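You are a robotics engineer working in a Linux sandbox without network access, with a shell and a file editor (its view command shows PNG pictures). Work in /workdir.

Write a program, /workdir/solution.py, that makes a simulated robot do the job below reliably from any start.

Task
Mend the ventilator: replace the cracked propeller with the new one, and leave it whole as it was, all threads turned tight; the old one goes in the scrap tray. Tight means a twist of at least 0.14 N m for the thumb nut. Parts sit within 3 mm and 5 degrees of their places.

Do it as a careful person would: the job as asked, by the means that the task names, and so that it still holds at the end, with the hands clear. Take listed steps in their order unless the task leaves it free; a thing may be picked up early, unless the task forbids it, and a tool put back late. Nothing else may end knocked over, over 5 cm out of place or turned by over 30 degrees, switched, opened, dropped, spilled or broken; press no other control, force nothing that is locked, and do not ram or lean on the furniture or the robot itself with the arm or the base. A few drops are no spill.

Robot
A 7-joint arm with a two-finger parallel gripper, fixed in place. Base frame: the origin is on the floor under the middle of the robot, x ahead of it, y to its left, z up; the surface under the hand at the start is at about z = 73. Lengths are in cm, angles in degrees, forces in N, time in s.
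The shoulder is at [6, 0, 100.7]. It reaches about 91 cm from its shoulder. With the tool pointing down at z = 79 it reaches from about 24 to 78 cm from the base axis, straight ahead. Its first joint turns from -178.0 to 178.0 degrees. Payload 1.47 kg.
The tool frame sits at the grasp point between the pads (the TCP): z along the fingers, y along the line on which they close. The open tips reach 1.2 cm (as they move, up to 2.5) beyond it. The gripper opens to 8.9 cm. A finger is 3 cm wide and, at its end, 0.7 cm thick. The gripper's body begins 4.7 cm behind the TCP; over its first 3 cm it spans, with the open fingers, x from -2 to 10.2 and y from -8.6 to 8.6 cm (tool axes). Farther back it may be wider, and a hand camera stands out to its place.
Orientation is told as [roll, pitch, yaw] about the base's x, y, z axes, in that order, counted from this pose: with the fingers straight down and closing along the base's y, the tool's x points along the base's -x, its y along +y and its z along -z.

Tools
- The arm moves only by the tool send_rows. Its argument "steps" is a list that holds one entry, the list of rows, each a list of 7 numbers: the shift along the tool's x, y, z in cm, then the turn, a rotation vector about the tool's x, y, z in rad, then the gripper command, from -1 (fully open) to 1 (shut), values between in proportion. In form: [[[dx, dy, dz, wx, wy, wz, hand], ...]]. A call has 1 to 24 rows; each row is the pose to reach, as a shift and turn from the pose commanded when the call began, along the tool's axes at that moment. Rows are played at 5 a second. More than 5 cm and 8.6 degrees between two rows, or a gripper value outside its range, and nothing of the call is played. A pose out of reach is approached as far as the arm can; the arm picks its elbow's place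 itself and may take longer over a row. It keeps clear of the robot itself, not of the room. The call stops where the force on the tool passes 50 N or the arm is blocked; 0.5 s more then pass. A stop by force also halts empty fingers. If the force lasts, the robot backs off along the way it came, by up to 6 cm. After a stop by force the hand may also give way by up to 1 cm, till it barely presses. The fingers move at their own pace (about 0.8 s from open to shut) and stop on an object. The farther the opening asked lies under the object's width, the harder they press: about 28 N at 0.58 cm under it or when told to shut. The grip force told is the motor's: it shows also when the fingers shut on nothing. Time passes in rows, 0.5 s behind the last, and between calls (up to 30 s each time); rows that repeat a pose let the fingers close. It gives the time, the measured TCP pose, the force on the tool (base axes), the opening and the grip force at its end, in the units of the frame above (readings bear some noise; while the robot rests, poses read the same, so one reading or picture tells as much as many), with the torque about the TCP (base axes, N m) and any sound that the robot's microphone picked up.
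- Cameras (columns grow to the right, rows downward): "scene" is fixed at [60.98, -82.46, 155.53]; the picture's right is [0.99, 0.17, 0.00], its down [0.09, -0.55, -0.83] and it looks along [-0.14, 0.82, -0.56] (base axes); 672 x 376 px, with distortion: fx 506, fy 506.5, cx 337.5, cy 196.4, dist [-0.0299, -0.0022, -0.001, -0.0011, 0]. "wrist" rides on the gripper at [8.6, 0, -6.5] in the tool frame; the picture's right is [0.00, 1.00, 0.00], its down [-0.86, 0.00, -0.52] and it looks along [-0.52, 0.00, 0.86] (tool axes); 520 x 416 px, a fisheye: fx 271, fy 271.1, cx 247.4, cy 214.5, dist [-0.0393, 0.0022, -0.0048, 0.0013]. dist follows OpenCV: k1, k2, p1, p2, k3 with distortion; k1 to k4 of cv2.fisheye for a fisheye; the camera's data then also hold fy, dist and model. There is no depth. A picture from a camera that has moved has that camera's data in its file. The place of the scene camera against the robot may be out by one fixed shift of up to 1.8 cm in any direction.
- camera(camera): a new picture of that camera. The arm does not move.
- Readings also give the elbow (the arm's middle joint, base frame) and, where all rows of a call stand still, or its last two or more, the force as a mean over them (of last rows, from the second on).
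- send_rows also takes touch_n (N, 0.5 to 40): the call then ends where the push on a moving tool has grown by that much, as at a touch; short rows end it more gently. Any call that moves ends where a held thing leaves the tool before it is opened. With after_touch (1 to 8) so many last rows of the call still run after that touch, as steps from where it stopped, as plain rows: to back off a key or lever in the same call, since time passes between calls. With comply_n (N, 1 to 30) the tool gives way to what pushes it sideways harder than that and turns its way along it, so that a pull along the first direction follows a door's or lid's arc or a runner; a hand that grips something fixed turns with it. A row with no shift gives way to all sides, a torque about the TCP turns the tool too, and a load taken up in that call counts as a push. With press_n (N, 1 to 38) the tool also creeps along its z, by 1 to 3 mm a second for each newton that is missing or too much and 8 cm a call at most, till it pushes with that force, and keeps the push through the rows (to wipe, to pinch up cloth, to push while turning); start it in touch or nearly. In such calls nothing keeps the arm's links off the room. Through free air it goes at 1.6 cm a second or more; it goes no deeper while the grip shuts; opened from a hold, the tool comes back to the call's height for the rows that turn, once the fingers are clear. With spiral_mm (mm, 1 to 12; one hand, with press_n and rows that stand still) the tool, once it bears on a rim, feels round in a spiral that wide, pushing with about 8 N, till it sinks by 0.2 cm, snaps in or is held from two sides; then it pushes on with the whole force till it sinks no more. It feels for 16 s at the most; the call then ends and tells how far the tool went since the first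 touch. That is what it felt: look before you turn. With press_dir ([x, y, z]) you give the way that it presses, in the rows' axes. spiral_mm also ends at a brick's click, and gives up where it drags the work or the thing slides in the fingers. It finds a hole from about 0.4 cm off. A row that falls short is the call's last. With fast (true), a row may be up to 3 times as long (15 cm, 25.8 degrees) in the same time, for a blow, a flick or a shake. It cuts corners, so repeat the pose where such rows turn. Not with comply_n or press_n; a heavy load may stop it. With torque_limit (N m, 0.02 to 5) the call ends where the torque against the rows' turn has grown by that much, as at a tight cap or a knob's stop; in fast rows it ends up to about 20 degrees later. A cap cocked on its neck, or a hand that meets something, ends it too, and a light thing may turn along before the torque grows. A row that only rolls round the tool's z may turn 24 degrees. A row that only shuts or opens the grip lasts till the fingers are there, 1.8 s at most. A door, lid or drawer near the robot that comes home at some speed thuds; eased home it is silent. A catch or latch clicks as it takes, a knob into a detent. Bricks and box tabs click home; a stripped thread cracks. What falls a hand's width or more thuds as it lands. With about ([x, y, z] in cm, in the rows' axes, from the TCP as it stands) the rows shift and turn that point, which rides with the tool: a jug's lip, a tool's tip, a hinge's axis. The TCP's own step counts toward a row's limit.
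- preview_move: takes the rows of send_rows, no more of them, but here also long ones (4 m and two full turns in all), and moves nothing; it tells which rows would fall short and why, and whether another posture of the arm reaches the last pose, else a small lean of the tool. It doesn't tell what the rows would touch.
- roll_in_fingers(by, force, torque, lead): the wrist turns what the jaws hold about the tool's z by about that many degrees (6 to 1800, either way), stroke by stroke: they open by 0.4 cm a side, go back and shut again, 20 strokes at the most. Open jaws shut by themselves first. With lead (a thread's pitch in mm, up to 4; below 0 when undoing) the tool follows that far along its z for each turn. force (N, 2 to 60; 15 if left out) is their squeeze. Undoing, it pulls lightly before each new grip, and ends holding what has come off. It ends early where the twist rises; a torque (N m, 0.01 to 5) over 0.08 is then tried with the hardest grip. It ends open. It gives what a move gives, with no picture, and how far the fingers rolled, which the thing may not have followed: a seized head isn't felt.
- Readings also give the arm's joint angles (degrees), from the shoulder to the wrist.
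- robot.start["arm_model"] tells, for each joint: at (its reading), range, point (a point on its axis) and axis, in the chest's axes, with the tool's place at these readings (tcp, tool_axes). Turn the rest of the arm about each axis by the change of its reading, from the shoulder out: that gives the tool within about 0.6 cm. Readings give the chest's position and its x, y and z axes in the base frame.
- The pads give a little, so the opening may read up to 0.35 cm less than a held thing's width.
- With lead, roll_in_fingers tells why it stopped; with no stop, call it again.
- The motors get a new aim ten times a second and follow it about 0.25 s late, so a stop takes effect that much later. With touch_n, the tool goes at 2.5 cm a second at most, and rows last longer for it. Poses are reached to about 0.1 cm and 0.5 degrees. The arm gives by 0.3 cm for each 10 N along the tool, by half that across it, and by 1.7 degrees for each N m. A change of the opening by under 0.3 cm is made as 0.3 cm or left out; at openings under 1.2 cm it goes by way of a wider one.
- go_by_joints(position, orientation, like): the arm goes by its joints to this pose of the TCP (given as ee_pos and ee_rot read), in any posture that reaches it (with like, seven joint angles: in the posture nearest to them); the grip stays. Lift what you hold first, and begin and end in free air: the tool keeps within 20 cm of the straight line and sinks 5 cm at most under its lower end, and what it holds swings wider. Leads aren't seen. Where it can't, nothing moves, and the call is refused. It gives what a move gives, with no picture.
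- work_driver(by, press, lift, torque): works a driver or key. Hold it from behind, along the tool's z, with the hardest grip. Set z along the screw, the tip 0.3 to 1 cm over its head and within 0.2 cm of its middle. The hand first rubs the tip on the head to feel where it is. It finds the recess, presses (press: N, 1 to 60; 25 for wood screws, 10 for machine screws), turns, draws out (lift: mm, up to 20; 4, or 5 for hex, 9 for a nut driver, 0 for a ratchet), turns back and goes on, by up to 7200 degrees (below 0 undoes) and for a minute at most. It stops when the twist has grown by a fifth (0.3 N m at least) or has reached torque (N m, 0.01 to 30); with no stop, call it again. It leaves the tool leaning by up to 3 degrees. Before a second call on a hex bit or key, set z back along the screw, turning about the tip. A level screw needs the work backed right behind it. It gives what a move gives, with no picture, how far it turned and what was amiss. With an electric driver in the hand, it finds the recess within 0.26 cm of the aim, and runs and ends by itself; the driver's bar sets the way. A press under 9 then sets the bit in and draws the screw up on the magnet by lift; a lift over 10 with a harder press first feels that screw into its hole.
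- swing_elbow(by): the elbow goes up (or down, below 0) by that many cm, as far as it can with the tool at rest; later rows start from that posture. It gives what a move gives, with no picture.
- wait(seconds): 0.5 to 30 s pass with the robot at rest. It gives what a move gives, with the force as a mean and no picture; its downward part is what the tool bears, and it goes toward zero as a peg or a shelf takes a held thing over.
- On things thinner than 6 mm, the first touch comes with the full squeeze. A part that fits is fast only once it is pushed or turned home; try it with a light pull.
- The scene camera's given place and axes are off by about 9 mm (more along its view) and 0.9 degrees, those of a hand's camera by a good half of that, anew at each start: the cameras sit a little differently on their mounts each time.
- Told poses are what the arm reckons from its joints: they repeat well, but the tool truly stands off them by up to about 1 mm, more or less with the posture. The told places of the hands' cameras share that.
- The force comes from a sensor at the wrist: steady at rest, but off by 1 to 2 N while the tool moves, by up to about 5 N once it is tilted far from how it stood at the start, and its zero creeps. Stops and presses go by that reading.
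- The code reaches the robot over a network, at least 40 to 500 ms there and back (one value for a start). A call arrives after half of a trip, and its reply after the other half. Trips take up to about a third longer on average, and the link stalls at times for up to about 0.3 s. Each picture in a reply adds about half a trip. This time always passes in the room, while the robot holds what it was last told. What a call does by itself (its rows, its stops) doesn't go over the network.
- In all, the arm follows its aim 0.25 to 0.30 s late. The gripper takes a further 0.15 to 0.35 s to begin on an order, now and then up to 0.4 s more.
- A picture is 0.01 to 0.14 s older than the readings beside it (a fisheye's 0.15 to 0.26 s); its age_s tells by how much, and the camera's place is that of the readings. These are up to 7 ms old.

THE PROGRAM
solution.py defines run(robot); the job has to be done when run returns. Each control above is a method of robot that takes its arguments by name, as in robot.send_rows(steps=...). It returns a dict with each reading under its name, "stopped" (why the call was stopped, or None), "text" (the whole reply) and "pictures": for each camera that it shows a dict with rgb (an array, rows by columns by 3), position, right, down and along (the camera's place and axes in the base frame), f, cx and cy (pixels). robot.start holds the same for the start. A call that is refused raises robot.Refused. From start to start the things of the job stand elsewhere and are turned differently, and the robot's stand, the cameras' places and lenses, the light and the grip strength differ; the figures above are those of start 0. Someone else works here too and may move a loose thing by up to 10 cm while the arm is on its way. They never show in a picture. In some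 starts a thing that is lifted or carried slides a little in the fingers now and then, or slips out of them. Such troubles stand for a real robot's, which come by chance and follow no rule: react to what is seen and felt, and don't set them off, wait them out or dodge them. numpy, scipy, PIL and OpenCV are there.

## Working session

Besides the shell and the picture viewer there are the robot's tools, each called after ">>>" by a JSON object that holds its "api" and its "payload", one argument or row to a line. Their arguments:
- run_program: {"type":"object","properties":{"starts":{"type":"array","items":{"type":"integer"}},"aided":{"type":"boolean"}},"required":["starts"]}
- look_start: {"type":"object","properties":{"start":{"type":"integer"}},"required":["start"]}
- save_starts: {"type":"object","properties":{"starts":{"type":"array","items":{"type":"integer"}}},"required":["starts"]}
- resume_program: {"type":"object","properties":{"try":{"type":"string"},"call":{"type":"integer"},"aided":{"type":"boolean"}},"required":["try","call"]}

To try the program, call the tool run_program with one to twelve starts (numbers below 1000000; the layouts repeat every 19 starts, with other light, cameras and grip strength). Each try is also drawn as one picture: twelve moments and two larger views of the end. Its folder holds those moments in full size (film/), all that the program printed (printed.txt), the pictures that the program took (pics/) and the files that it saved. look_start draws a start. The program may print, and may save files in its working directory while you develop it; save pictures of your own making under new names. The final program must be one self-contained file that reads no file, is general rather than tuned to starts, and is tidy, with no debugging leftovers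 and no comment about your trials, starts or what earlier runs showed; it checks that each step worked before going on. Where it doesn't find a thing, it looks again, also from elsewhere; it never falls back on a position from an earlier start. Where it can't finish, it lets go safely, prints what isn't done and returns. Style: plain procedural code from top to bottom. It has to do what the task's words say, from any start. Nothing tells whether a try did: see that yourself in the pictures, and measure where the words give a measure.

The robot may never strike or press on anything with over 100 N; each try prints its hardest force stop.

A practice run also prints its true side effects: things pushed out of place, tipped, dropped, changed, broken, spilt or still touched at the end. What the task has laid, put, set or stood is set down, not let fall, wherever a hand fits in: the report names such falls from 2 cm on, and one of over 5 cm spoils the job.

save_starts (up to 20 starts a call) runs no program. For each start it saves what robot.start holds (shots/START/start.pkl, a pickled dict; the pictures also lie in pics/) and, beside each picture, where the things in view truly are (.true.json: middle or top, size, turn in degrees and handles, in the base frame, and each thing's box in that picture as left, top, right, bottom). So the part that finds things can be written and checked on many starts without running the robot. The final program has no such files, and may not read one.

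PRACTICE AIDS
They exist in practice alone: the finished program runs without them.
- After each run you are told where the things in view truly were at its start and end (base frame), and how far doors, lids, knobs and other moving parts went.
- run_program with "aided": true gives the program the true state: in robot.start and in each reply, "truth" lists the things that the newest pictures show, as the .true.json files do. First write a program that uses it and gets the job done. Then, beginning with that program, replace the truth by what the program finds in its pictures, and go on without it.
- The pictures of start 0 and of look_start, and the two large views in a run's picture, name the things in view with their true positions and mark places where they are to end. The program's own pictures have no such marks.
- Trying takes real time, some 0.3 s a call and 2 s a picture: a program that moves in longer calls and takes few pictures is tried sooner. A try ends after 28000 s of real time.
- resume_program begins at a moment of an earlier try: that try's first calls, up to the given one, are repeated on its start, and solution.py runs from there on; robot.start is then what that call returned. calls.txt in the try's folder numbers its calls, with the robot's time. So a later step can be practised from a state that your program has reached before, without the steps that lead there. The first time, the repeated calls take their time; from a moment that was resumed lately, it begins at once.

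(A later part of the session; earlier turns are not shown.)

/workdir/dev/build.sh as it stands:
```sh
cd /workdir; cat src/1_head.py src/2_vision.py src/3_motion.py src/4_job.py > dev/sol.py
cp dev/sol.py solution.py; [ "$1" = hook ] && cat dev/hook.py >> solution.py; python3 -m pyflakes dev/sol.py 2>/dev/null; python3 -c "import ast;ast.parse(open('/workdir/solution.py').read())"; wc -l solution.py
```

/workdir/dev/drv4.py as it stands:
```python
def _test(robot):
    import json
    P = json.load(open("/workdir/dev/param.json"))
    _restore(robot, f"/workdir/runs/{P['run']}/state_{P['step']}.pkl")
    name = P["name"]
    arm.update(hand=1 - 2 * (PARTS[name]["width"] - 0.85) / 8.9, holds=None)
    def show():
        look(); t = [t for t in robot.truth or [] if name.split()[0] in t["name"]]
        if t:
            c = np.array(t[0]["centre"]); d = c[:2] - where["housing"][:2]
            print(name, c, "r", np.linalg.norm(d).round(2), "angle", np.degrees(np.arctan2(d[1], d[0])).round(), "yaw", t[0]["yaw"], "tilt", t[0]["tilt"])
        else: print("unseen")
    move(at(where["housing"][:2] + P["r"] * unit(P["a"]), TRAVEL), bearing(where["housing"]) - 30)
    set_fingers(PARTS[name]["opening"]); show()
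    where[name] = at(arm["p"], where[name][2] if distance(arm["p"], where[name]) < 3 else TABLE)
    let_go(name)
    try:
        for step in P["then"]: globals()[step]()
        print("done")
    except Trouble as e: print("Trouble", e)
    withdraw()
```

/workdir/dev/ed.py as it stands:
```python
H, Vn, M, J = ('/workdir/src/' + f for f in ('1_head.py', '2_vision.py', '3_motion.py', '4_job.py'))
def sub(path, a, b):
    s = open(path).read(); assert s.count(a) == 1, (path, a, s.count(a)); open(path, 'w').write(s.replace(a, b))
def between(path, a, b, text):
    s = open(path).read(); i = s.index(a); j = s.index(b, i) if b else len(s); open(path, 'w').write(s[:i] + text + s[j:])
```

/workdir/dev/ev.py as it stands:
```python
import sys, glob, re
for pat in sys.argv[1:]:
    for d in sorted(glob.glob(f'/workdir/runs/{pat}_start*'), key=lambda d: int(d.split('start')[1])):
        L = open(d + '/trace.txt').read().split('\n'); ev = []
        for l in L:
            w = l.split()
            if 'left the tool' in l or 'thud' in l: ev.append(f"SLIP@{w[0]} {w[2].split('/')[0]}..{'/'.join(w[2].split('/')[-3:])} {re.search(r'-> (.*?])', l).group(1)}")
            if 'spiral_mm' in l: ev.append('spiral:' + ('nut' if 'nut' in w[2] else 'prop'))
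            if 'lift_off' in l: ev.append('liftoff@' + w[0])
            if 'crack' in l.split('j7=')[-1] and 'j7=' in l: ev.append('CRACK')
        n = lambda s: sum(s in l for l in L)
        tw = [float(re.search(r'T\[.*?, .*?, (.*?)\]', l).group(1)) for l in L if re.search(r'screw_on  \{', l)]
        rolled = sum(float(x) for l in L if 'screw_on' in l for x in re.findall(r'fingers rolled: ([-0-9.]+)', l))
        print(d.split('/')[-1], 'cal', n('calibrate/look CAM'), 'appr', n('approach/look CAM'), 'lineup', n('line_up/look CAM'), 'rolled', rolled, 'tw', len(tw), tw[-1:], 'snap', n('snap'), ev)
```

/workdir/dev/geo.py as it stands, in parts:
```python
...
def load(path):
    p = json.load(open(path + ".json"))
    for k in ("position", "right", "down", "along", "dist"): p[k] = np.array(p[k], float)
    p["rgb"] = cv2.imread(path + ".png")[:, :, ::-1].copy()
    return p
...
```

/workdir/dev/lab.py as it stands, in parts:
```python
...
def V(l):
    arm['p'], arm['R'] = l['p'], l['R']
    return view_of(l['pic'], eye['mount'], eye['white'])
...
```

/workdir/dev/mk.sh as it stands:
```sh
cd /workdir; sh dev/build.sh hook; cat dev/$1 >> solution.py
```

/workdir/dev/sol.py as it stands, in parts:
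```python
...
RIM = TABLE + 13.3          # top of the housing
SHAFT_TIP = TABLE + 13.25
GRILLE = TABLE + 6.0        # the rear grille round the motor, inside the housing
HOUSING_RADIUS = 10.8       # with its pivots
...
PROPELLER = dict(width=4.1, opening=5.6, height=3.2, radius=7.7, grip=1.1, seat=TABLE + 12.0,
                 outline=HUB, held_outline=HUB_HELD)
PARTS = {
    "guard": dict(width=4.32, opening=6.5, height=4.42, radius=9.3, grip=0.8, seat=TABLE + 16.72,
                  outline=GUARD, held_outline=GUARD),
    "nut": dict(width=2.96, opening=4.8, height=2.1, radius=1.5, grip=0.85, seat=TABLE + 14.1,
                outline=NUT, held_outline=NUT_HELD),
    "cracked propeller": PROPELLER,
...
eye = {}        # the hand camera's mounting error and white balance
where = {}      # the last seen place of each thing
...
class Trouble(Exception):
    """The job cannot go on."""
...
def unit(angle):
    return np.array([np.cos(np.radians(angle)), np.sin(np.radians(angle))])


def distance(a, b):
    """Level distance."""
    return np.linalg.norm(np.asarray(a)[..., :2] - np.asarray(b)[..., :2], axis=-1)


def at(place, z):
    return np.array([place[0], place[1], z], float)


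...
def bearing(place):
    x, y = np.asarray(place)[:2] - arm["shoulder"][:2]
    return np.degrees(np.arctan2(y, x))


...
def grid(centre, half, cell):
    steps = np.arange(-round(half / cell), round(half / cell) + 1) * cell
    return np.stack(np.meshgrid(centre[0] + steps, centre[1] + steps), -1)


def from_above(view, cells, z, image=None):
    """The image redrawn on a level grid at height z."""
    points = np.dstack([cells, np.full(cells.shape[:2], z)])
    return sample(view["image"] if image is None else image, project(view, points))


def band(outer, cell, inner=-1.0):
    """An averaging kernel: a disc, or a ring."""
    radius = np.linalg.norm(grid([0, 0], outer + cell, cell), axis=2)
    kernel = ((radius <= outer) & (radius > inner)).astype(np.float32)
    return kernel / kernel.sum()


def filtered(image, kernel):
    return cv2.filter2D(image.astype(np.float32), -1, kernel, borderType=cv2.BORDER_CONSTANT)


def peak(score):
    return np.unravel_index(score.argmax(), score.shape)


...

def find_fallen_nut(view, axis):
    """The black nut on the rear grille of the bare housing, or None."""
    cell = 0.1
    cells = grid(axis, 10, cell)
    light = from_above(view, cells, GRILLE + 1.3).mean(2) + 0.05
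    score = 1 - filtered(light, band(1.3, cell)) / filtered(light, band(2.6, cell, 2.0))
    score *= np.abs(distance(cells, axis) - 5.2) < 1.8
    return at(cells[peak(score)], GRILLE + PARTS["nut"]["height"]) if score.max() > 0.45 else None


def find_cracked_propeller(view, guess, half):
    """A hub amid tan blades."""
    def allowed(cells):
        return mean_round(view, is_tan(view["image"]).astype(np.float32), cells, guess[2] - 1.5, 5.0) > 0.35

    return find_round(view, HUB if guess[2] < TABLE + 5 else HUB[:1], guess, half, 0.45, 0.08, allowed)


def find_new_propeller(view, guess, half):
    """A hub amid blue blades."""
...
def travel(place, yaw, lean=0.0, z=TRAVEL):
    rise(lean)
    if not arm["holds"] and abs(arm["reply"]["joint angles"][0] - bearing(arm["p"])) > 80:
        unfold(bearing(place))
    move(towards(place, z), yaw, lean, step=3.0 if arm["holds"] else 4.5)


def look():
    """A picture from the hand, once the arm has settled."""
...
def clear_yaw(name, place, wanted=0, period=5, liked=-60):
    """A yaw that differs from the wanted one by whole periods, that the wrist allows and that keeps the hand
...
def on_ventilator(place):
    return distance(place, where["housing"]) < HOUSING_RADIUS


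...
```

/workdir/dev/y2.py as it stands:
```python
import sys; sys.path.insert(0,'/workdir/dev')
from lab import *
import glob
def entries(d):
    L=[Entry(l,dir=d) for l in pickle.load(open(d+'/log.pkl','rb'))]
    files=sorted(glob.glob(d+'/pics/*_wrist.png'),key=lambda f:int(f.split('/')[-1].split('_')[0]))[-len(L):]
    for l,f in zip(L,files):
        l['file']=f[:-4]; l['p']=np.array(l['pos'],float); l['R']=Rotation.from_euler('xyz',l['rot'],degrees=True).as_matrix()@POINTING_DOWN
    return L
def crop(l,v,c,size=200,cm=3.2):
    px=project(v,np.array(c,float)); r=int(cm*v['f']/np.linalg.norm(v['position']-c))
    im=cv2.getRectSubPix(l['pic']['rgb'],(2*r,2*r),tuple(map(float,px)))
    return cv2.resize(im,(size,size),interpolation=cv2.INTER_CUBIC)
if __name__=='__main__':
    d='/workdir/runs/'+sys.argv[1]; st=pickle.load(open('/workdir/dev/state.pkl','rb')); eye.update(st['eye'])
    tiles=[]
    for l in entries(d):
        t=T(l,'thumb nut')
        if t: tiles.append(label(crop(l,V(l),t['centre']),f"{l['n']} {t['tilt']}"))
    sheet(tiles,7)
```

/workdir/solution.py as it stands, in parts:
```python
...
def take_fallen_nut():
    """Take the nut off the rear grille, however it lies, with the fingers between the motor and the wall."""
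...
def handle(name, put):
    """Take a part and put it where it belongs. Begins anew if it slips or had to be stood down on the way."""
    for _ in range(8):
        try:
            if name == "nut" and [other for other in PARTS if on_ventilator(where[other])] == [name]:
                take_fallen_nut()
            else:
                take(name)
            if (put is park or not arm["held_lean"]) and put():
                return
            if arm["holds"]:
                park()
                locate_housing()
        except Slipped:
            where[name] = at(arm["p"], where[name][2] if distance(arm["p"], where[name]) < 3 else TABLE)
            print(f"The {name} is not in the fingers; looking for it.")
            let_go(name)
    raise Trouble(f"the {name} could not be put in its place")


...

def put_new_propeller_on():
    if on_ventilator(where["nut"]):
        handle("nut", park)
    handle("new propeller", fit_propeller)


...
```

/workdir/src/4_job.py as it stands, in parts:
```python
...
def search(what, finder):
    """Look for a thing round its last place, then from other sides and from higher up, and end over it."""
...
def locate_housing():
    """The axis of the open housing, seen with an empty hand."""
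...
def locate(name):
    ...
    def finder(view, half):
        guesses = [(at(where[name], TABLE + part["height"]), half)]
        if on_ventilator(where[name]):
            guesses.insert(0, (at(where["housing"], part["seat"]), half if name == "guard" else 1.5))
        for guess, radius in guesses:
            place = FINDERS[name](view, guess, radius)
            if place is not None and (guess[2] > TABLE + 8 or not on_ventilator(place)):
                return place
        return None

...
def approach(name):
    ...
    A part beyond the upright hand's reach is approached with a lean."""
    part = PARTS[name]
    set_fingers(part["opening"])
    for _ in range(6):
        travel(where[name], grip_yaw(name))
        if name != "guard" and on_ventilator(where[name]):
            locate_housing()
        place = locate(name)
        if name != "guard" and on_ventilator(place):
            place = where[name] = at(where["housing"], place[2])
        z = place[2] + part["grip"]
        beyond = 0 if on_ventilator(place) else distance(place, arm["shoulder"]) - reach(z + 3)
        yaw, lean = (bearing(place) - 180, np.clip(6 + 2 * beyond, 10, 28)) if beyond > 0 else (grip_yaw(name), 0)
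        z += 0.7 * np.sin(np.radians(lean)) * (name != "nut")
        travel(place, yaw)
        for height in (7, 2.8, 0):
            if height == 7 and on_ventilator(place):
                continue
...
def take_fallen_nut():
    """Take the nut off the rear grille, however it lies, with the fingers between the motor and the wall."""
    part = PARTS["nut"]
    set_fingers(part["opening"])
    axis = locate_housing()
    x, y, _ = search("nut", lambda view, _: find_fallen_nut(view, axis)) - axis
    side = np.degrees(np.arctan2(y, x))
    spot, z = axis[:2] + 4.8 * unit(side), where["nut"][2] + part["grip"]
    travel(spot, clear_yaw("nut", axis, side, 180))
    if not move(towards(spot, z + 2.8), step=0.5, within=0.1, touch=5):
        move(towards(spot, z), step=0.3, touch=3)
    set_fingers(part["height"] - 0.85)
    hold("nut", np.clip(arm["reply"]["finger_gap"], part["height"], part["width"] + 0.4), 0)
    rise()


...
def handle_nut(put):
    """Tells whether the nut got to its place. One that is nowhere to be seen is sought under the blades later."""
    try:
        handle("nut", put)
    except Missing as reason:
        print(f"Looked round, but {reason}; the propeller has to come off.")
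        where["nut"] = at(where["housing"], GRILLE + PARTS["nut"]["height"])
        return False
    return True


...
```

View /workdir/pics/sheet.png

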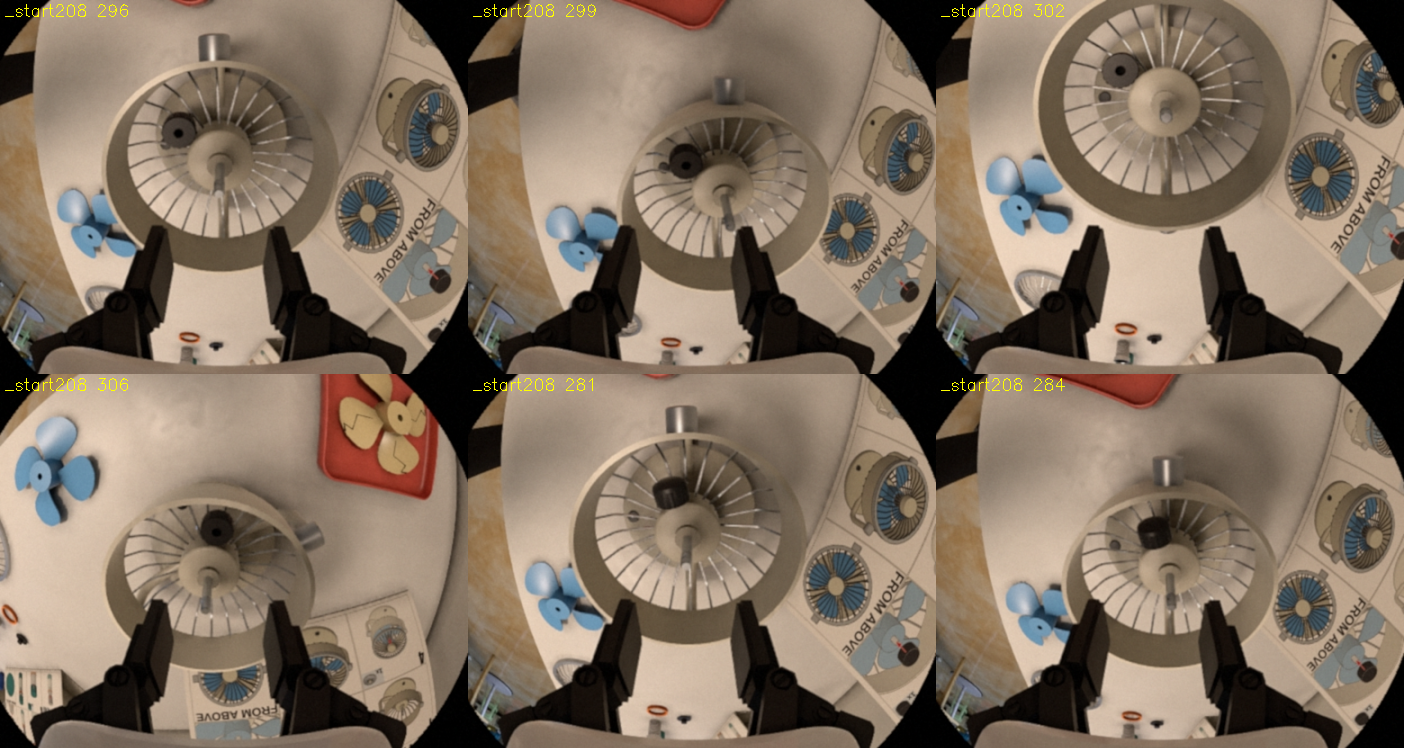

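```bash
cd /workdir/dev; python3 - <<'E'
from ed import *
sub(J, '''    axis = locate_housing()
    x, y, _ = search("nut", lambda view, _: find_fallen_nut(view, axis)) - axis
    side = np.degrees(np.arctan2(y, x))
    spot, z = axis[:2] + 4.8 * unit(side), where["nut"][2] + part["grip"]
    travel(spot, clear_yaw("nut", axis, side, 180))
''', '''    axis = locate_housing()
    for turn in (-90, -180, -270):
        travel(axis, bearing(axis) + turn)
        side = fallen_nut_side(look(), axis)
        if side is not None:
            break
    else:
        raise Trouble("the nut is neither on the table nor in the housing")
    spot, z = axis[:2] + 4.8 * unit(side), GRILLE + part["height"] + part["grip"]
    travel(spot, clear_yaw("nut", axis, side, 180))
''')
between(Vn, 'def find_fallen_nut', 'def find_cracked_propeller', '''def fallen_nut_side(view, axis):
    """The direction from the axis in which the black nut lies on the rear grille of the bare housing, or None."""
    cell = 0.1
    cells = grid(axis, 10, cell)
    light = from_above(view, cells, GRILLE + 1.3).mean(2) + 0.05
    score = 1 - filtered(light, band(1.3, cell)) / filtered(light, band(2.6, cell, 2.0))
    score *= np.abs(distance(cells, axis) - 4.9) < 1.4
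    x, y = cells[peak(score)] - axis[:2]
    return np.degrees(np.arctan2(y, x)) if score.max() > 0.42 else None


''')
sub(J, '''        where["nut"] = at(where["housing"], GRILLE + PARTS["nut"]["height"])
''', '''        where["nut"] = at(where["housing"], GRILLE)
''')
E
cd ..; sh dev/mk.sh drv4.py; for r in 040_start97 040_start100 040_start103; do echo $r; grep -n "take/rise" runs/$r/trace.txt | cut -c1-150; done; python3 dev/ev.py 040 | cut -c1-120
```

```text
1209 solution.py
040_start97
66:65 t85.1 step/remove_guard/handle/take/rise/move  {'n': 2, 'd': [-0.0, 0.01, -1.92]} -> [43.14, 28.88, 94.0] [-0.3, 0.0, -49.8] F[0.4, 0.1, -1.0] T
92:90 t307.2 step/remove_nut/handle/take/rise/move  {'n': 3, 'd': [-0.01, 0.0, -4.57]} -> [43.15, 28.9, 93.99] [0.0, -0.1, -48.8] F[-0.2, -0.4, 0.2] T
120:117 t350.3 step/scrap_cracked_propeller/handle/take/rise/move  {'n': 3, 'd': [0.01, 0.0, -2.88]} -> [43.09, 28.94, 94.01] [0.0, 0.1, -82.1] F[0.1,
156:152 t401.6 step/put_new_propeller_on/handle/take/rise/move  {'n': 8, 'd': [-0.0, -0.0, -15.19]} -> [68.61, 15.17, 93.9] [-0.1, 0.0, -39.0] F[0.1, 
194:189 t457.7 step/put_nut_on/handle/take/rise/move  {'n': 8, 'd': [-0.03, -0.03, -16.58]} -> [45.96, 5.34, 94.02] [-0.2, 0.2, -50.2] F[-0.1, -0.4, -
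246:240 t683.8 step/put_guard_on/handle/take/rise/move  {'n': 7, 'd': [0.05, 0.03, -14.33]} -> [64.32, -4.86, 94.03] [-0.1, -0.2, -65.2] F[-0.1, 0.0, 
040_start100
64:63 t72.3 step/remove_guard/handle/take/rise/move  {'n': 2, 'd': [0.01, -0.01, -1.9]} -> [58.21, 41.55, 94.04] [0.2, 0.0, -50.1] F[-0.4, -0.3, -0.1]
90:88 t292.9 step/remove_nut/handle/take/rise/move  {'n': 3, 'd': [-0.01, 0.01, -4.51]} -> [58.13, 41.57, 94.0] [-0.2, 0.2, -50.1] F[0.5, -0.1, 0.9] T
119:116 t336.5 step/scrap_cracked_propeller/handle/take/rise/move  {'n': 3, 'd': [0.0, -0.0, -2.86]} -> [58.2, 41.57, 93.94] [0.0, 0.1, -80.8] F[0.1, 
172:168 t405.3 step/put_new_propeller_on/handle/take/rise/move  {'n': 8, 'd': [0.24, -0.62, -15.27]} -> [73.99, 6.86, 94.02] [0.1, 0.0, -64.0] F[-0.4,
208:203 t458.1 step/put_nut_on/handle/take/rise/move  {'n': 8, 'd': [-0.0, -0.0, -16.58]} -> [71.44, -5.86, 93.94] [-0.1, 0.0, -65.0] F[-0.1, -0.5, 0.
256:250 t679.6 step/put_guard_on/handle/take/rise/move  {'n': 7, 'd': [-0.05, 0.05, -14.26]} -> [50.67, 20.43, 94.04] [0.1, 0.1, -34.9] F[-0.5, -0.4, 
040_start103
64:63 t87.3 step/remove_guard/handle/take/rise/move  {'n': 2, 'd': [0.0, 0.0, -2.1]} -> [56.01, 41.39, 94.03] [-0.1, 0.1, -49.9] F[-0.1, 0.3, -1.1] T[
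90:88 t314.5 step/remove_nut/handle/take/rise/move  {'n': 3, 'd': [0.0, 0.01, -4.48]} -> [55.93, 41.57, 93.96] [0.0, -0.1, -49.8] F[0.0, -0.3, -0.1] T
121:118 t364.5 step/scrap_cracked_propeller/handle/take/rise/move  {'n': 3, 'd': [0.0, 0.0, -2.85]} -> [55.99, 41.58, 93.97] [-0.4, -0.4, -78.9] F[0.2
156:152 t418.8 step/put_new_propeller_on/handle/take/rise/move  {'n': 8, 'd': [-0.05, 0.03, -15.22]} -> [69.4, 18.71, 94.04] [0.0, 0.0, -19.0] F[0.2, 
194:189 t480.4 step/put_nut_on/handle/take/rise/move  {'n': 8, 'd': [-0.06, -0.0, -16.56]} -> [34.07, 31.51, 94.0] [0.0, 0.1, -10.1] F[0.3, -0.2, -0.3
240:234 t713.2 step/put_guard_on/handle/take/rise/move  {'n': 7, 'd': [-0.07, -0.02, -14.23]} -> [73.3, -0.76, 93.95] [0.1, 0.2, -60.1] F[-0.2, -0.5, 
040_start97 cal 10 appr 9 lineup 6 rolled 2121.0 tw 7 [0.21] snap 1 []
040_start98 cal 10 appr 9 lineup 6 rolled 2140.0 tw 2 [0.35] snap 1 []
040_start99 cal 10 appr 9 lineup 6 rolled 2161.0 tw 3 [0.4] snap 1 []
040_start100 cal 10 appr 11 lineup 6 rolled 2161.0 tw 3 [0.26] snap 1 []
040_start101 cal 10 appr 9 lineup 7 rolled 2122.0 tw 2 [0.25] snap 1 []
040_start102 cal 10 appr 9 lineup 6 rolled 2161.0 tw 2 [0.28] snap 1 []
040_start103 cal 10 appr 9 lineup 6 rolled 2161.0 tw 1 [0.23] snap 1 []
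040_start104 cal 10 appr 15 lineup 11 rolled 2131.0 tw 4 [0.26] snap 1 ['SLIP@160 step..take/rise/move [66.37, 21.2, 87.
040_start105 cal 10 appr 9 lineup 6 rolled 2161.0 tw 3 [0.43] snap 1 []
040_start106 cal 10 appr 9 lineup 6 rolled 2200.0 tw 2 [0.23] snap 1 []
040_start107 cal 10 appr 9 lineup 6 rolled 2161.0 tw 2 [0.38] snap 1 []
040_start108 cal 10 appr 9 lineup 6 rolled 2114.0 tw 2 [0.2] snap 1 []
```

```bash
cd /workdir; echo '{"run":"040_start97","step":"remove_nut","name":"nut","r":4.5,"a":-100,"then":["remove_nut","scrap_cracked_propeller","put_new_propeller_on","put_nut_on","put_guard_on"]}' > dev/param.json
```

```text
(no output)
```

>>> {"api": "resume_program", "payload": {
  "try": "040_start97",
  "call": 90,
  "aided": true
}}

```text
start 97: the program ran to its end; ended at 838 s after 235 calls; force stops 0; side effects: none; picture: runs/048_start97/film.png
truly, at the start (base frame, cm): ventilator middle [43.2, 28.9, 79.6], turned -49.0 degrees; new propeller middle [68.7, 15.2, 74.6], turned -94.0 degrees; thumb nut middle [43.2, 28.9, 86.1], turned -49.0 degrees; wire guard middle [43.2, 28.9, 87.5], turned -49.0 degrees; cracked propeller middle [43.2, 28.9, 83.4], turned -49.0 degrees; scrap top [20.0, 43.8, 73.4], turned -52.0 degrees; ventilator leaflet middle [56.6, 57.9, 86.3], turned -64.0 degrees; scrap tray middle [20.0, 43.8, 74.2], turned -52.0 degrees
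truly, at the end (base frame, cm): ventilator middle [43.1, 28.9, 79.6], turned -48.0 degrees; new propeller middle [43.1, 28.9, 83.4], turned -147.0 degrees; thumb nut middle [43.1, 28.9, 86.1], turned -97.0 degrees; wire guard middle [43.1, 28.9, 87.5], turned -49.0 degrees; cracked propeller middle [19.8, 44.0, 75.0], turned 53.0 degrees; scrap top [20.0, 43.8, 73.4], turned -52.0 degrees; scrap tray middle [20.0, 43.8, 74.2], turned -52.0 degrees
nut [41.4 33.  80.4] r 4.5 angle 114.0 yaw -108.0 tilt 83
Looked round, but the nut is not to be found; the propeller has to come off.
done
```

```bash
cd /workdir; echo '{"run":"040_start97","step":"put_new_propeller_on","name":"new propeller","r":4.5,"a":-30,"then":["put_new_propeller_on"]}' > dev/param.json
```

```text
(no output)
```

>>> {"api": "resume_program", "payload": {
  "try": "040_start97",
  "call": 152,
  "aided": true
}}

```text
start 97: the program ran to its end; ended at 458 s after 36 calls; force stops 0; side effects: none; picture: runs/049_start97/film.png
truly, at the start (base frame, cm): ventilator middle [43.2, 28.9, 79.6], turned -49.0 degrees; new propeller middle [68.7, 15.2, 74.6], turned -94.0 degrees; thumb nut middle [43.2, 28.9, 86.1], turned -49.0 degrees; wire guard middle [43.2, 28.9, 87.5], turned -49.0 degrees; cracked propeller middle [43.2, 28.9, 83.4], turned -49.0 degrees; scrap top [20.0, 43.8, 73.4], turned -52.0 degrees; ventilator leaflet middle [56.6, 57.9, 86.3], turned -64.0 degrees; scrap tray middle [20.0, 43.8, 74.2], turned -52.0 degrees
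truly, at the end (base frame, cm): ventilator middle [43.1, 28.9, 79.6], turned -48.0 degrees; new propeller middle [47.1, 26.8, 87.3], turned -51.0 degrees; thumb nut middle [45.9, 5.4, 74.0], turned -49.0 degrees; wire guard middle [64.4, -5.0, 75.2], turned -64.0 degrees; cracked propeller middle [19.7, 43.8, 75.0], turned 48.0 degrees; scrap top [20.0, 43.8, 73.4], turned -52.0 degrees
new propeller [47.1 26.8 87.3] r 4.5 angle -28.0 yaw -51.0 tilt 4
Trouble the new propeller is not to be found
```

```bash
cd /workdir; echo '{"run":"040_start97","step":"put_new_propeller_on","name":"new propeller","r":9,"a":-30,"then":["put_new_propeller_on"]}' > dev/param.json
```

```text
(no output)
```

>>> {"api": "resume_program", "payload": {
  "try": "040_start97",
  "call": 152,
  "aided": true
}}

```text
start 97: the program ran to its end; ended at 487 s after 51 calls; force stops 0; side effects: none; picture: runs/050_start97/film.png
truly, at the start (base frame, cm): ventilator middle [43.2, 28.9, 79.6], turned -49.0 degrees; new propeller middle [68.7, 15.2, 74.6], turned -94.0 degrees; thumb nut middle [43.2, 28.9, 86.1], turned -49.0 degrees; wire guard middle [43.2, 28.9, 87.5], turned -49.0 degrees; cracked propeller middle [43.2, 28.9, 83.4], turned -49.0 degrees; scrap top [20.0, 43.8, 73.4], turned -52.0 degrees; ventilator leaflet middle [56.6, 57.9, 86.3], turned -64.0 degrees; scrap tray middle [20.0, 43.8, 74.2], turned -52.0 degrees
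truly, at the end (base frame, cm): ventilator middle [42.8, 28.6, 79.6], turned -52.0 degrees; new propeller middle [42.8, 28.5, 83.4], turned 35.0 degrees; thumb nut middle [45.9, 5.4, 74.0], turned -49.0 degrees; wire guard middle [64.4, -5.0, 75.2], turned -64.0 degrees; cracked propeller middle [19.7, 43.8, 75.0], turned 48.0 degrees; scrap top [20.0, 43.8, 73.4], turned -52.0 degrees; scrap tray middle [20.0, 43.8, 74.2], turned -52.0 degrees
new propeller [57.8 22.5 74.6] r 16.01 angle -24.0 yaw -93.0 tilt 0
done
```

```bash
cd /workdir; echo '{"run":"040_start97","step":"put_new_propeller_on","name":"new propeller","r":13,"a":-30,"then":["put_new_propeller_on"]}' > dev/param.json
```

```text
(no output)
```

>>> {"api": "resume_program", "payload": {
  "try": "040_start97",
  "call": 152,
  "aided": true
}}

```text
start 97: the program ran to its end; ended at 544 s after 90 calls; force stops 0; side effects: none; picture: runs/051_start97/film.png
truly, at the start (base frame, cm): ventilator middle [43.2, 28.9, 79.6], turned -49.0 degrees; new propeller middle [68.7, 15.2, 74.6], turned -94.0 degrees; thumb nut middle [43.2, 28.9, 86.1], turned -49.0 degrees; wire guard middle [43.2, 28.9, 87.5], turned -49.0 degrees; cracked propeller middle [43.2, 28.9, 83.4], turned -49.0 degrees; scrap top [20.0, 43.8, 73.4], turned -52.0 degrees; ventilator leaflet middle [56.6, 57.9, 86.3], turned -64.0 degrees; scrap tray middle [20.0, 43.8, 74.2], turned -52.0 degrees
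truly, at the end (base frame, cm): ventilator middle [43.1, 28.9, 79.6], turned -48.0 degrees; new propeller middle [61.6, 17.4, 74.6], turned 156.0 degrees; thumb nut middle [45.9, 5.4, 74.0], turned -49.0 degrees; wire guard middle [64.4, -5.0, 75.2], turned -64.0 degrees; cracked propeller middle [19.7, 43.8, 75.0], turned 48.0 degrees; scrap top [20.0, 43.8, 73.4], turned -52.0 degrees
new propeller [61.1 17.2 74.6] r 21.45 angle -33.0 yaw 155.0 tilt 180
Trouble the fingers do not get round the new propeller
```

```bash
cd /workdir; echo '{"run":"040_start97","step":"put_guard_on","name":"guard","r":4.5,"a":-55,"then":["put_guard_on"]}' > dev/param.json
```

```text
(no output)
```

>>> {"api": "resume_program", "payload": {
  "try": "040_start97",
  "call": 240,
  "aided": true
}}

```text
start 97: the program ran to its end; ended at 846 s after 107 calls; force stops 0; side effects: none; picture: runs/052_start97/film.png
truly, at the start (base frame, cm): ventilator middle [43.2, 28.9, 79.6], turned -49.0 degrees; new propeller middle [68.7, 15.2, 74.6], turned -94.0 degrees; thumb nut middle [43.2, 28.9, 86.1], turned -49.0 degrees; wire guard middle [43.2, 28.9, 87.5], turned -49.0 degrees; cracked propeller middle [43.2, 28.9, 83.4], turned -49.0 degrees; scrap top [20.0, 43.8, 73.4], turned -52.0 degrees; ventilator leaflet middle [56.6, 57.9, 86.3], turned -64.0 degrees; scrap tray middle [20.0, 43.8, 74.2], turned -52.0 degrees
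truly, at the end (base frame, cm): ventilator middle [43.1, 28.8, 79.6], turned -49.0 degrees; new propeller middle [43.1, 28.8, 83.4], turned -144.0 degrees; thumb nut middle [43.1, 28.8, 86.1], turned 12.0 degrees; wire guard middle [50.3, 19.4, 81.9], turned 17.0 degrees; cracked propeller middle [19.7, 43.8, 75.0], turned 48.0 degrees; scrap top [20.0, 43.8, 73.4], turned -52.0 degrees; scrap tray middle [20.0, 43.8, 74.2], turned -52.0 degrees
guard [50.3 19.4 81.9] r 11.86 angle -53.0 yaw 17.0 tilt 56
Trouble the fingers do not get round the guard
```

```bash
cd /workdir; echo '{"run":"040_start97","step":"put_guard_on","name":"guard","r":9,"a":-55,"then":["put_guard_on"]}' > dev/param.json
```

```text
(no output)
```

>>> {"api": "resume_program", "payload": {
  "try": "040_start97",
  "call": 240,
  "aided": true
}}

```text
start 97: the program ran to its end; ended at 861 s after 109 calls; force stops 0; side effects: none; picture: runs/053_start97/film.png
truly, at the start (base frame, cm): ventilator middle [43.2, 28.9, 79.6], turned -49.0 degrees; new propeller middle [68.7, 15.2, 74.6], turned -94.0 degrees; thumb nut middle [43.2, 28.9, 86.1], turned -49.0 degrees; wire guard middle [43.2, 28.9, 87.5], turned -49.0 degrees; cracked propeller middle [43.2, 28.9, 83.4], turned -49.0 degrees; scrap top [20.0, 43.8, 73.4], turned -52.0 degrees; ventilator leaflet middle [56.6, 57.9, 86.3], turned -64.0 degrees; scrap tray middle [20.0, 43.8, 74.2], turned -52.0 degrees
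truly, at the end (base frame, cm): ventilator middle [43.1, 28.8, 79.6], turned -49.0 degrees; new propeller middle [43.1, 28.8, 83.4], turned -144.0 degrees; thumb nut middle [43.1, 28.8, 86.1], turned 12.0 degrees; wire guard middle [55.0, 8.3, 75.2], turned 66.0 degrees; cracked propeller middle [19.7, 43.8, 75.0], turned 48.0 degrees; scrap top [20.0, 43.8, 73.4], turned -52.0 degrees
guard [55.   8.3 75.2] r 23.74 angle -60.0 yaw 66.0 tilt 180
Trouble the fingers do not get round the guard
```

```bash
cd /workdir; echo '{"run":"040_start97","step":"put_guard_on","name":"guard","r":14,"a":-55,"then":["put_guard_on"]}' > dev/param.json
```

```text
(no output)
```

>>> {"api": "resume_program", "payload": {
  "try": "040_start97",
  "call": 240,
  "aided": true
}}

```text
start 97: the program ran to its end; ended at 748 s after 34 calls; force stops 0; side effects: none; picture: runs/054_start97/film.png
truly, at the start (base frame, cm): ventilator middle [43.2, 28.9, 79.6], turned -49.0 degrees; new propeller middle [68.7, 15.2, 74.6], turned -94.0 degrees; thumb nut middle [43.2, 28.9, 86.1], turned -49.0 degrees; wire guard middle [43.2, 28.9, 87.5], turned -49.0 degrees; cracked propeller middle [43.2, 28.9, 83.4], turned -49.0 degrees; scrap top [20.0, 43.8, 73.4], turned -52.0 degrees; ventilator leaflet middle [56.6, 57.9, 86.3], turned -64.0 degrees; scrap tray middle [20.0, 43.8, 74.2], turned -52.0 degrees
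truly, at the end (base frame, cm): ventilator middle [43.1, 28.8, 79.6], turned -49.0 degrees; new propeller middle [43.1, 28.8, 83.4], turned -144.0 degrees; thumb nut middle [43.1, 28.8, 86.1], turned 12.0 degrees; wire guard middle [50.2, 19.4, 81.9], turned 17.0 degrees; cracked propeller middle [19.7, 43.8, 75.0], turned 48.0 degrees; scrap top [20.0, 43.8, 73.4], turned -52.0 degrees
guard [50.2 19.4 81.9] r 11.8 angle -53.0 yaw 17.0 tilt 56
Trouble the guard is not to be found
```

```bash
cd /workdir/dev; python3 - <<'E'
from ed import *
sub(J, '''            guesses.insert(0, (at(where["housing"], part["seat"]), half if name == "guard" else 1.5))
''', '''            guesses.insert(0, (at(where["housing"], part["seat"]), half if name == "guard" else 1.5))
            if part is PROPELLER:
                guesses.append((at(where["housing"], PERCH), HOUSING_RADIUS - 2))
''')
sub(J, '''        if name != "guard" and on_ventilator(place):
            place = where''', '''        if name != "guard" and abs(place[2] - part["seat"]) < 1:
            place = where''')
sub(H, '''GRILLE = ''', '''PERCH = RIM + 2.6           # top of a propeller that has fallen onto the rim and the shaft
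GRILLE = ''')
E
cd ..; sh dev/mk.sh drv4.py; echo '{"run":"040_start97","step":"put_new_propeller_on","name":"new propeller","r":4.5,"a":-30,"then":["put_new_propeller_on"]}' > dev/param.json
```

```text
1212 solution.py
```

>>> {"api": "resume_program", "payload": {
  "try": "040_start97",
  "call": 152,
  "aided": true
}}

```text
start 97: the program ran to its end; ended at 460 s after 40 calls; force stops 0; side effects: none; picture: runs/055_start97/film.png
truly, at the start (base frame, cm): ventilator middle [43.2, 28.9, 79.6], turned -49.0 degrees; new propeller middle [68.7, 15.2, 74.6], turned -94.0 degrees; thumb nut middle [43.2, 28.9, 86.1], turned -49.0 degrees; wire guard middle [43.2, 28.9, 87.5], turned -49.0 degrees; cracked propeller middle [43.2, 28.9, 83.4], turned -49.0 degrees; scrap top [20.0, 43.8, 73.4], turned -52.0 degrees; ventilator leaflet middle [56.6, 57.9, 86.3], turned -64.0 degrees; scrap tray middle [20.0, 43.8, 74.2], turned -52.0 degrees
truly, at the end (base frame, cm): ventilator middle [43.1, 28.9, 79.6], turned -48.0 degrees; new propeller middle [43.2, 28.9, 83.4], turned -49.0 degrees; thumb nut middle [45.9, 5.4, 74.0], turned -49.0 degrees; wire guard middle [64.4, -5.0, 75.2], turned -64.0 degrees; cracked propeller middle [19.7, 43.8, 75.0], turned 48.0 degrees; scrap top [20.0, 43.8, 73.4], turned -52.0 degrees; scrap tray middle [20.0, 43.8, 74.2], turned -52.0 degrees
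new propeller [47.1 26.8 87.3] r 4.5 angle -28.0 yaw -50.0 tilt 4
done
```

```bash
cd /workdir; echo '{"run":"040_start97","step":"put_new_propeller_on","name":"new propeller","r":1.5,"a":-30,"then":["put_new_propeller_on"]}' > dev/param.json
```

```text
(no output)
```

>>> {"api": "resume_program", "payload": {
  "try": "040_start97",
  "call": 152,
  "aided": true
}}

```text
start 97: the program ran to its end; ended at 887 s after 334 calls; force stops 0; side effects: none; picture: runs/056_start97/film.png
truly, at the start (base frame, cm): ventilator middle [43.2, 28.9, 79.6], turned -49.0 degrees; new propeller middle [68.7, 15.2, 74.6], turned -94.0 degrees; thumb nut middle [43.2, 28.9, 86.1], turned -49.0 degrees; wire guard middle [43.2, 28.9, 87.5], turned -49.0 degrees; cracked propeller middle [43.2, 28.9, 83.4], turned -49.0 degrees; scrap top [20.0, 43.8, 73.4], turned -52.0 degrees; ventilator leaflet middle [56.6, 57.9, 86.3], turned -64.0 degrees; scrap tray middle [20.0, 43.8, 74.2], turned -52.0 degrees
truly, at the end (base frame, cm): ventilator middle [43.2, 29.0, 79.6], turned -49.0 degrees; new propeller middle [45.6, 29.1, 85.9], turned -34.0 degrees; thumb nut middle [45.9, 5.4, 74.0], turned -49.0 degrees; wire guard middle [64.4, -5.0, 75.2], turned -64.0 degrees; cracked propeller middle [19.7, 43.8, 75.0], turned 48.0 degrees; scrap top [20.0, 43.8, 73.4], turned -52.0 degrees; scrap tray middle [20.0, 43.8, 74.2], turned -52.0 degrees
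new propeller [45.6 28.9 85.9] r 2.48 angle 0.0 yaw -35.0 tilt 46
The new propeller is not in the fingers; looking for it.
The new propeller is not in the fingers; looking for it.
The new propeller is not in the fingers; looking for it.
The new propeller is not in the fingers; looking for it.
The new propeller is not in the fingers; looking for it.
The new propeller is not in the fingers; looking for it.
The new propeller is not in the fingers; looking for it.
The new propeller is not in the fingers; looking for it.
Trouble the new propeller could not be put in its place
```

```bash
cd /workdir; echo '{"run":"040_start97","step":"put_new_propeller_on","name":"new propeller","r":3.0,"a":-30,"then":["put_new_propeller_on"]}' > dev/param.json
```

```text
(no output)
```

>>> {"api": "resume_program", "payload": {
  "try": "040_start97",
  "call": 152,
  "aided": true
}}

```text
start 97: the program ran to its end; ended at 641 s after 170 calls; force stops 0; side effects: none; picture: runs/057_start97/film.png
truly, at the start (base frame, cm): ventilator middle [43.2, 28.9, 79.6], turned -49.0 degrees; new propeller middle [68.7, 15.2, 74.6], turned -94.0 degrees; thumb nut middle [43.2, 28.9, 86.1], turned -49.0 degrees; wire guard middle [43.2, 28.9, 87.5], turned -49.0 degrees; cracked propeller middle [43.2, 28.9, 83.4], turned -49.0 degrees; scrap top [20.0, 43.8, 73.4], turned -52.0 degrees; ventilator leaflet middle [56.6, 57.9, 86.3], turned -64.0 degrees; scrap tray middle [20.0, 43.8, 74.2], turned -52.0 degrees
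truly, at the end (base frame, cm): ventilator middle [43.1, 28.9, 79.6], turned -48.0 degrees; new propeller middle [45.9, 29.6, 85.4], turned -53.0 degrees; thumb nut middle [45.9, 5.4, 74.0], turned -49.0 degrees; wire guard middle [64.4, -5.0, 75.2], turned -64.0 degrees; cracked propeller middle [19.7, 43.8, 75.0], turned 48.0 degrees; scrap top [20.0, 43.8, 73.4], turned -52.0 degrees; scrap tray middle [20.0, 43.8, 74.2], turned -52.0 degrees
new propeller [46.  29.  85.4] r 2.89 angle 2.0 yaw -64.0 tilt 28
The new propeller is not in the fingers; looking for it.
The new propeller is not in the fingers; looking for it.
The new propeller is not in the fingers; looking for it.
The new propeller is not in the fingers; looking for it.
The new propeller is not in the fingers; looking for it.
The new propeller is not in the fingers; looking for it.
The new propeller is not in the fingers; looking for it.
The new propeller is not in the fingers; looking for it.
Trouble the new propeller could not be put in its place
```

```bash
cd /workdir; echo '{"run":"040_start97","step":"put_new_propeller_on","name":"new propeller","r":6.5,"a":-30,"then":["put_new_propeller_on"]}' > dev/param.json
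```

```text
(no output)
```

>>> {"api": "resume_program", "payload": {
  "try": "040_start97",
  "call": 152,
  "aided": true
}}

```text
start 97: the program ran to its end; ended at 459 s after 39 calls; force stops 0; side effects: none; picture: runs/058_start97/film.png
truly, at the start (base frame, cm): ventilator middle [43.2, 28.9, 79.6], turned -49.0 degrees; new propeller middle [68.7, 15.2, 74.6], turned -94.0 degrees; thumb nut middle [43.2, 28.9, 86.1], turned -49.0 degrees; wire guard middle [43.2, 28.9, 87.5], turned -49.0 degrees; cracked propeller middle [43.2, 28.9, 83.4], turned -49.0 degrees; scrap top [20.0, 43.8, 73.4], turned -52.0 degrees; ventilator leaflet middle [56.6, 57.9, 86.3], turned -64.0 degrees; scrap tray middle [20.0, 43.8, 74.2], turned -52.0 degrees
truly, at the end (base frame, cm): ventilator middle [43.1, 28.9, 79.6], turned -48.0 degrees; new propeller middle [43.1, 28.8, 83.4], turned -47.0 degrees; thumb nut middle [45.9, 5.4, 74.0], turned -49.0 degrees; wire guard middle [64.4, -5.0, 75.2], turned -64.0 degrees; cracked propeller middle [19.7, 43.8, 75.0], turned 48.0 degrees; scrap top [20.0, 43.8, 73.4], turned -52.0 degrees; scrap tray middle [20.0, 43.8, 74.2], turned -52.0 degrees
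new propeller [48.6 25.8 87.3] r 6.29 angle -29.0 yaw -50.0 tilt 3
done
```

```bash
cd /workdir; sh dev/build.sh hook; cd dev; cat > y20.py <<'E'
from y2 import *
import os
bad=0;n=0;worst=0
for d in sorted(glob.glob('/workdir/runs/03[689]_*')+glob.glob('/workdir/runs/04[02]_*')):
    f=d+'/state_put_new_propeller_on.pkl'
    if not os.path.exists(f): continue
    st=pickle.load(open(f,'rb')); eye.update(st['eye']); axis=st['where']['housing']
    l=[l for l in entries(d) if l['tag'].endswith('scrap_cracked_propeller/locate_housing/search/look')][-1]
    v=V(l); n+=1
    a=find_cracked_propeller(v,at(axis,PERCH),HOUSING_RADIUS-2); b=find_new_propeller(v,at(axis,PERCH),HOUSING_RADIUS-2); c=fallen_nut_side(v,axis)
    cell=0.1; cells=grid(axis,10,cell); light=from_above(v,cells,GRILLE+1.3).mean(2)+0.05
    score=1-filtered(light,band(1.3,cell))/filtered(light,band(2.6,cell,2.0)); score*=np.abs(distance(cells,axis)-4.9)<1.4; worst=max(worst,score.max())
    if a is not None or b is not None or c is not None: bad+=1; print(d[-14:],a,b,c,round(float(score.max()),2))
print(n,bad,worst)
E
python3 y20.py
```

```text
1212 solution.py
ns/036_start73 [46.57521268 40.8414176  88.9       ] None None 0.34
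45 1 0.35058016
```

```bash
cd /workdir/dev; python3 - <<'E'
from ed import *
sub(J, '''            if name == "nut" and [other for other in PARTS if on_ventilator(where[other])] == [name]:
                take_fallen_nut()
''', '''            alone_in_housing = [other for other in PARTS if on_ventilator(where[other])] == [name]
            if name == "nut" and alone_in_housing:
                take_fallen_nut()
''')
sub(J, '''def put_new_propeller_on():
''', '''def put_new_propeller_on():
    """A nut that has fallen into the housing comes out first."""
''')
E
cd ..; sh dev/build.sh; diff old/final_041.py solution.py; awk 'length>120{print FILENAME": "FNR": "length}' solution.py; grep -nE "open\(|pickle|truth|_test" solution.py; md5sum solution.py
```

```text
1164 solution.py
14a15,16
> PERCH = RIM + 2.6           # top of a propeller that has fallen onto the rim and the shaft
> GRILLE = TABLE + 6.0        # the rear grille round the motor, inside the housing
66a69,72
> class Missing(Trouble):
>     """A thing is nowhere to be seen."""
> 
> 
384a391,401
> def fallen_nut_side(view, axis):
>     """The direction from the axis in which the black nut lies on the rear grille of the bare housing, or None."""
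>     cell = 0.1
>     cells = grid(axis, 10, cell)
>     light = from_above(view, cells, GRILLE + 1.3).mean(2) + 0.05
>     score = 1 - filtered(light, band(1.3, cell)) / filtered(light, band(2.6, cell, 2.0))
>     score *= np.abs(distance(cells, axis) - 4.9) < 1.4
>     x, y = cells[peak(score)] - axis[:2]
>     return np.degrees(np.arctan2(y, x)) if score.max() > 0.42 else None
> 
> 
480c497
<     if arm["holds"] and not gripping(arm["holds"]):
---
>     if arm["holds"] and not gripping(arm["held_width"]):
485,486c502,503
< def gripping(name):
<     return abs(arm["reply"]["finger_gap"] - PARTS[name]["width"]) < 0.45
---
> def gripping(width):
>     return abs(arm["reply"]["finger_gap"] - width) < 0.45
669c686
<     raise Trouble(f"the {what} is not to be found")
---
>     raise Missing(f"the {what} is not to be found")
692a710,711
>             if part is PROPELLER:
>                 guesses.append((at(where["housing"], PERCH), HOUSING_RADIUS - 2))
733c752
<         if name != "guard" and on_ventilator(place):
---
>         if name != "guard" and abs(place[2] - part["seat"]) < 1:
767a787,792
> def hold(name, width, lean):
>     """Book a part as held, and see that it is."""
>     arm.update(holds=name, held_width=width, held_heading=heading.get(name, 0) - arm["yaw"], held_lean=lean)
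>     note(arm["reply"])
> 
> 
777,778c802
<     arm.update(holds=name, held_heading=heading.get(name, 0) - arm["yaw"], held_lean=lean or tipping)
<     note(arm["reply"])
---
>     hold(name, PARTS[name]["width"], lean or tipping)
790a815,835
> def take_fallen_nut():
>     """Take the nut off the rear grille, however it lies, with the fingers between the motor and the wall."""
>     part = PARTS["nut"]
>     set_fingers(part["opening"])
>     axis = locate_housing()
>     for turn in (-90, -180, -270):
>         travel(axis, bearing(axis) + turn)
>         side = fallen_nut_side(look(), axis)
>         if side is not None:
>             break
>     else:
>         raise Trouble("the nut is neither on the table nor in the housing")
>     spot, z = axis[:2] + 4.8 * unit(side), GRILLE + part["height"] + part["grip"]
>     travel(spot, clear_yaw("nut", axis, side, 180))
>     if not move(towards(spot, z + 2.8), step=0.5, within=0.1, touch=5):
>         move(towards(spot, z), step=0.3, touch=3)
>     set_fingers(part["height"] - 0.85)
>     hold("nut", np.clip(arm["reply"]["finger_gap"], part["height"], part["width"] + 0.4), 0)
>     rise()
> 
> 
810c855
<     arm["hand"] = 1.0 if gripping("nut") else 1 - 2 * reply["finger_gap"] / 8.9
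---
>     arm["hand"] = 1.0 if gripping(PARTS["nut"]["width"]) else 1 - 2 * reply["finger_gap"] / 8.9
867c912,916
<             take(name)
---
>             alone_in_housing = [other for other in PARTS if on_ventilator(where[other])] == [name]
>             if name == "nut" and alone_in_housing:
>                 take_fallen_nut()
>             else:
>                 take(name)
986c1035
<             return gripping("nut")
---
>             return gripping(PARTS["nut"]["width"])
1039a1089,1099
> def handle_nut(put):
>     """Tells whether the nut got to its place. One that is nowhere to be seen is sought under the blades later."""
>     try:
>         handle("nut", put)
>     except Missing as reason:
>         print(f"Looked round, but {reason}; the propeller has to come off.")
>         where["nut"] = at(where["housing"], GRILLE)
>         return False
>     return True
> 
> 
1041c1101
<     handle("nut", park)
---
>     handle_nut(park)
1053a1114,1116
>     """A nut that has fallen into the housing comes out first."""
>     if on_ventilator(where["nut"]):
>         handle("nut", park)
1058c1121,1126
<     handle("nut", fit_nut)
---
>     for _ in range(3):
>         if handle_nut(fit_nut):
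>             return
>         handle("new propeller", park)
>         put_new_propeller_on()
>     raise Trouble("the nut could not be put in its place")
69de0e5e67d81809af220b35a283b9ae  solution.py
```

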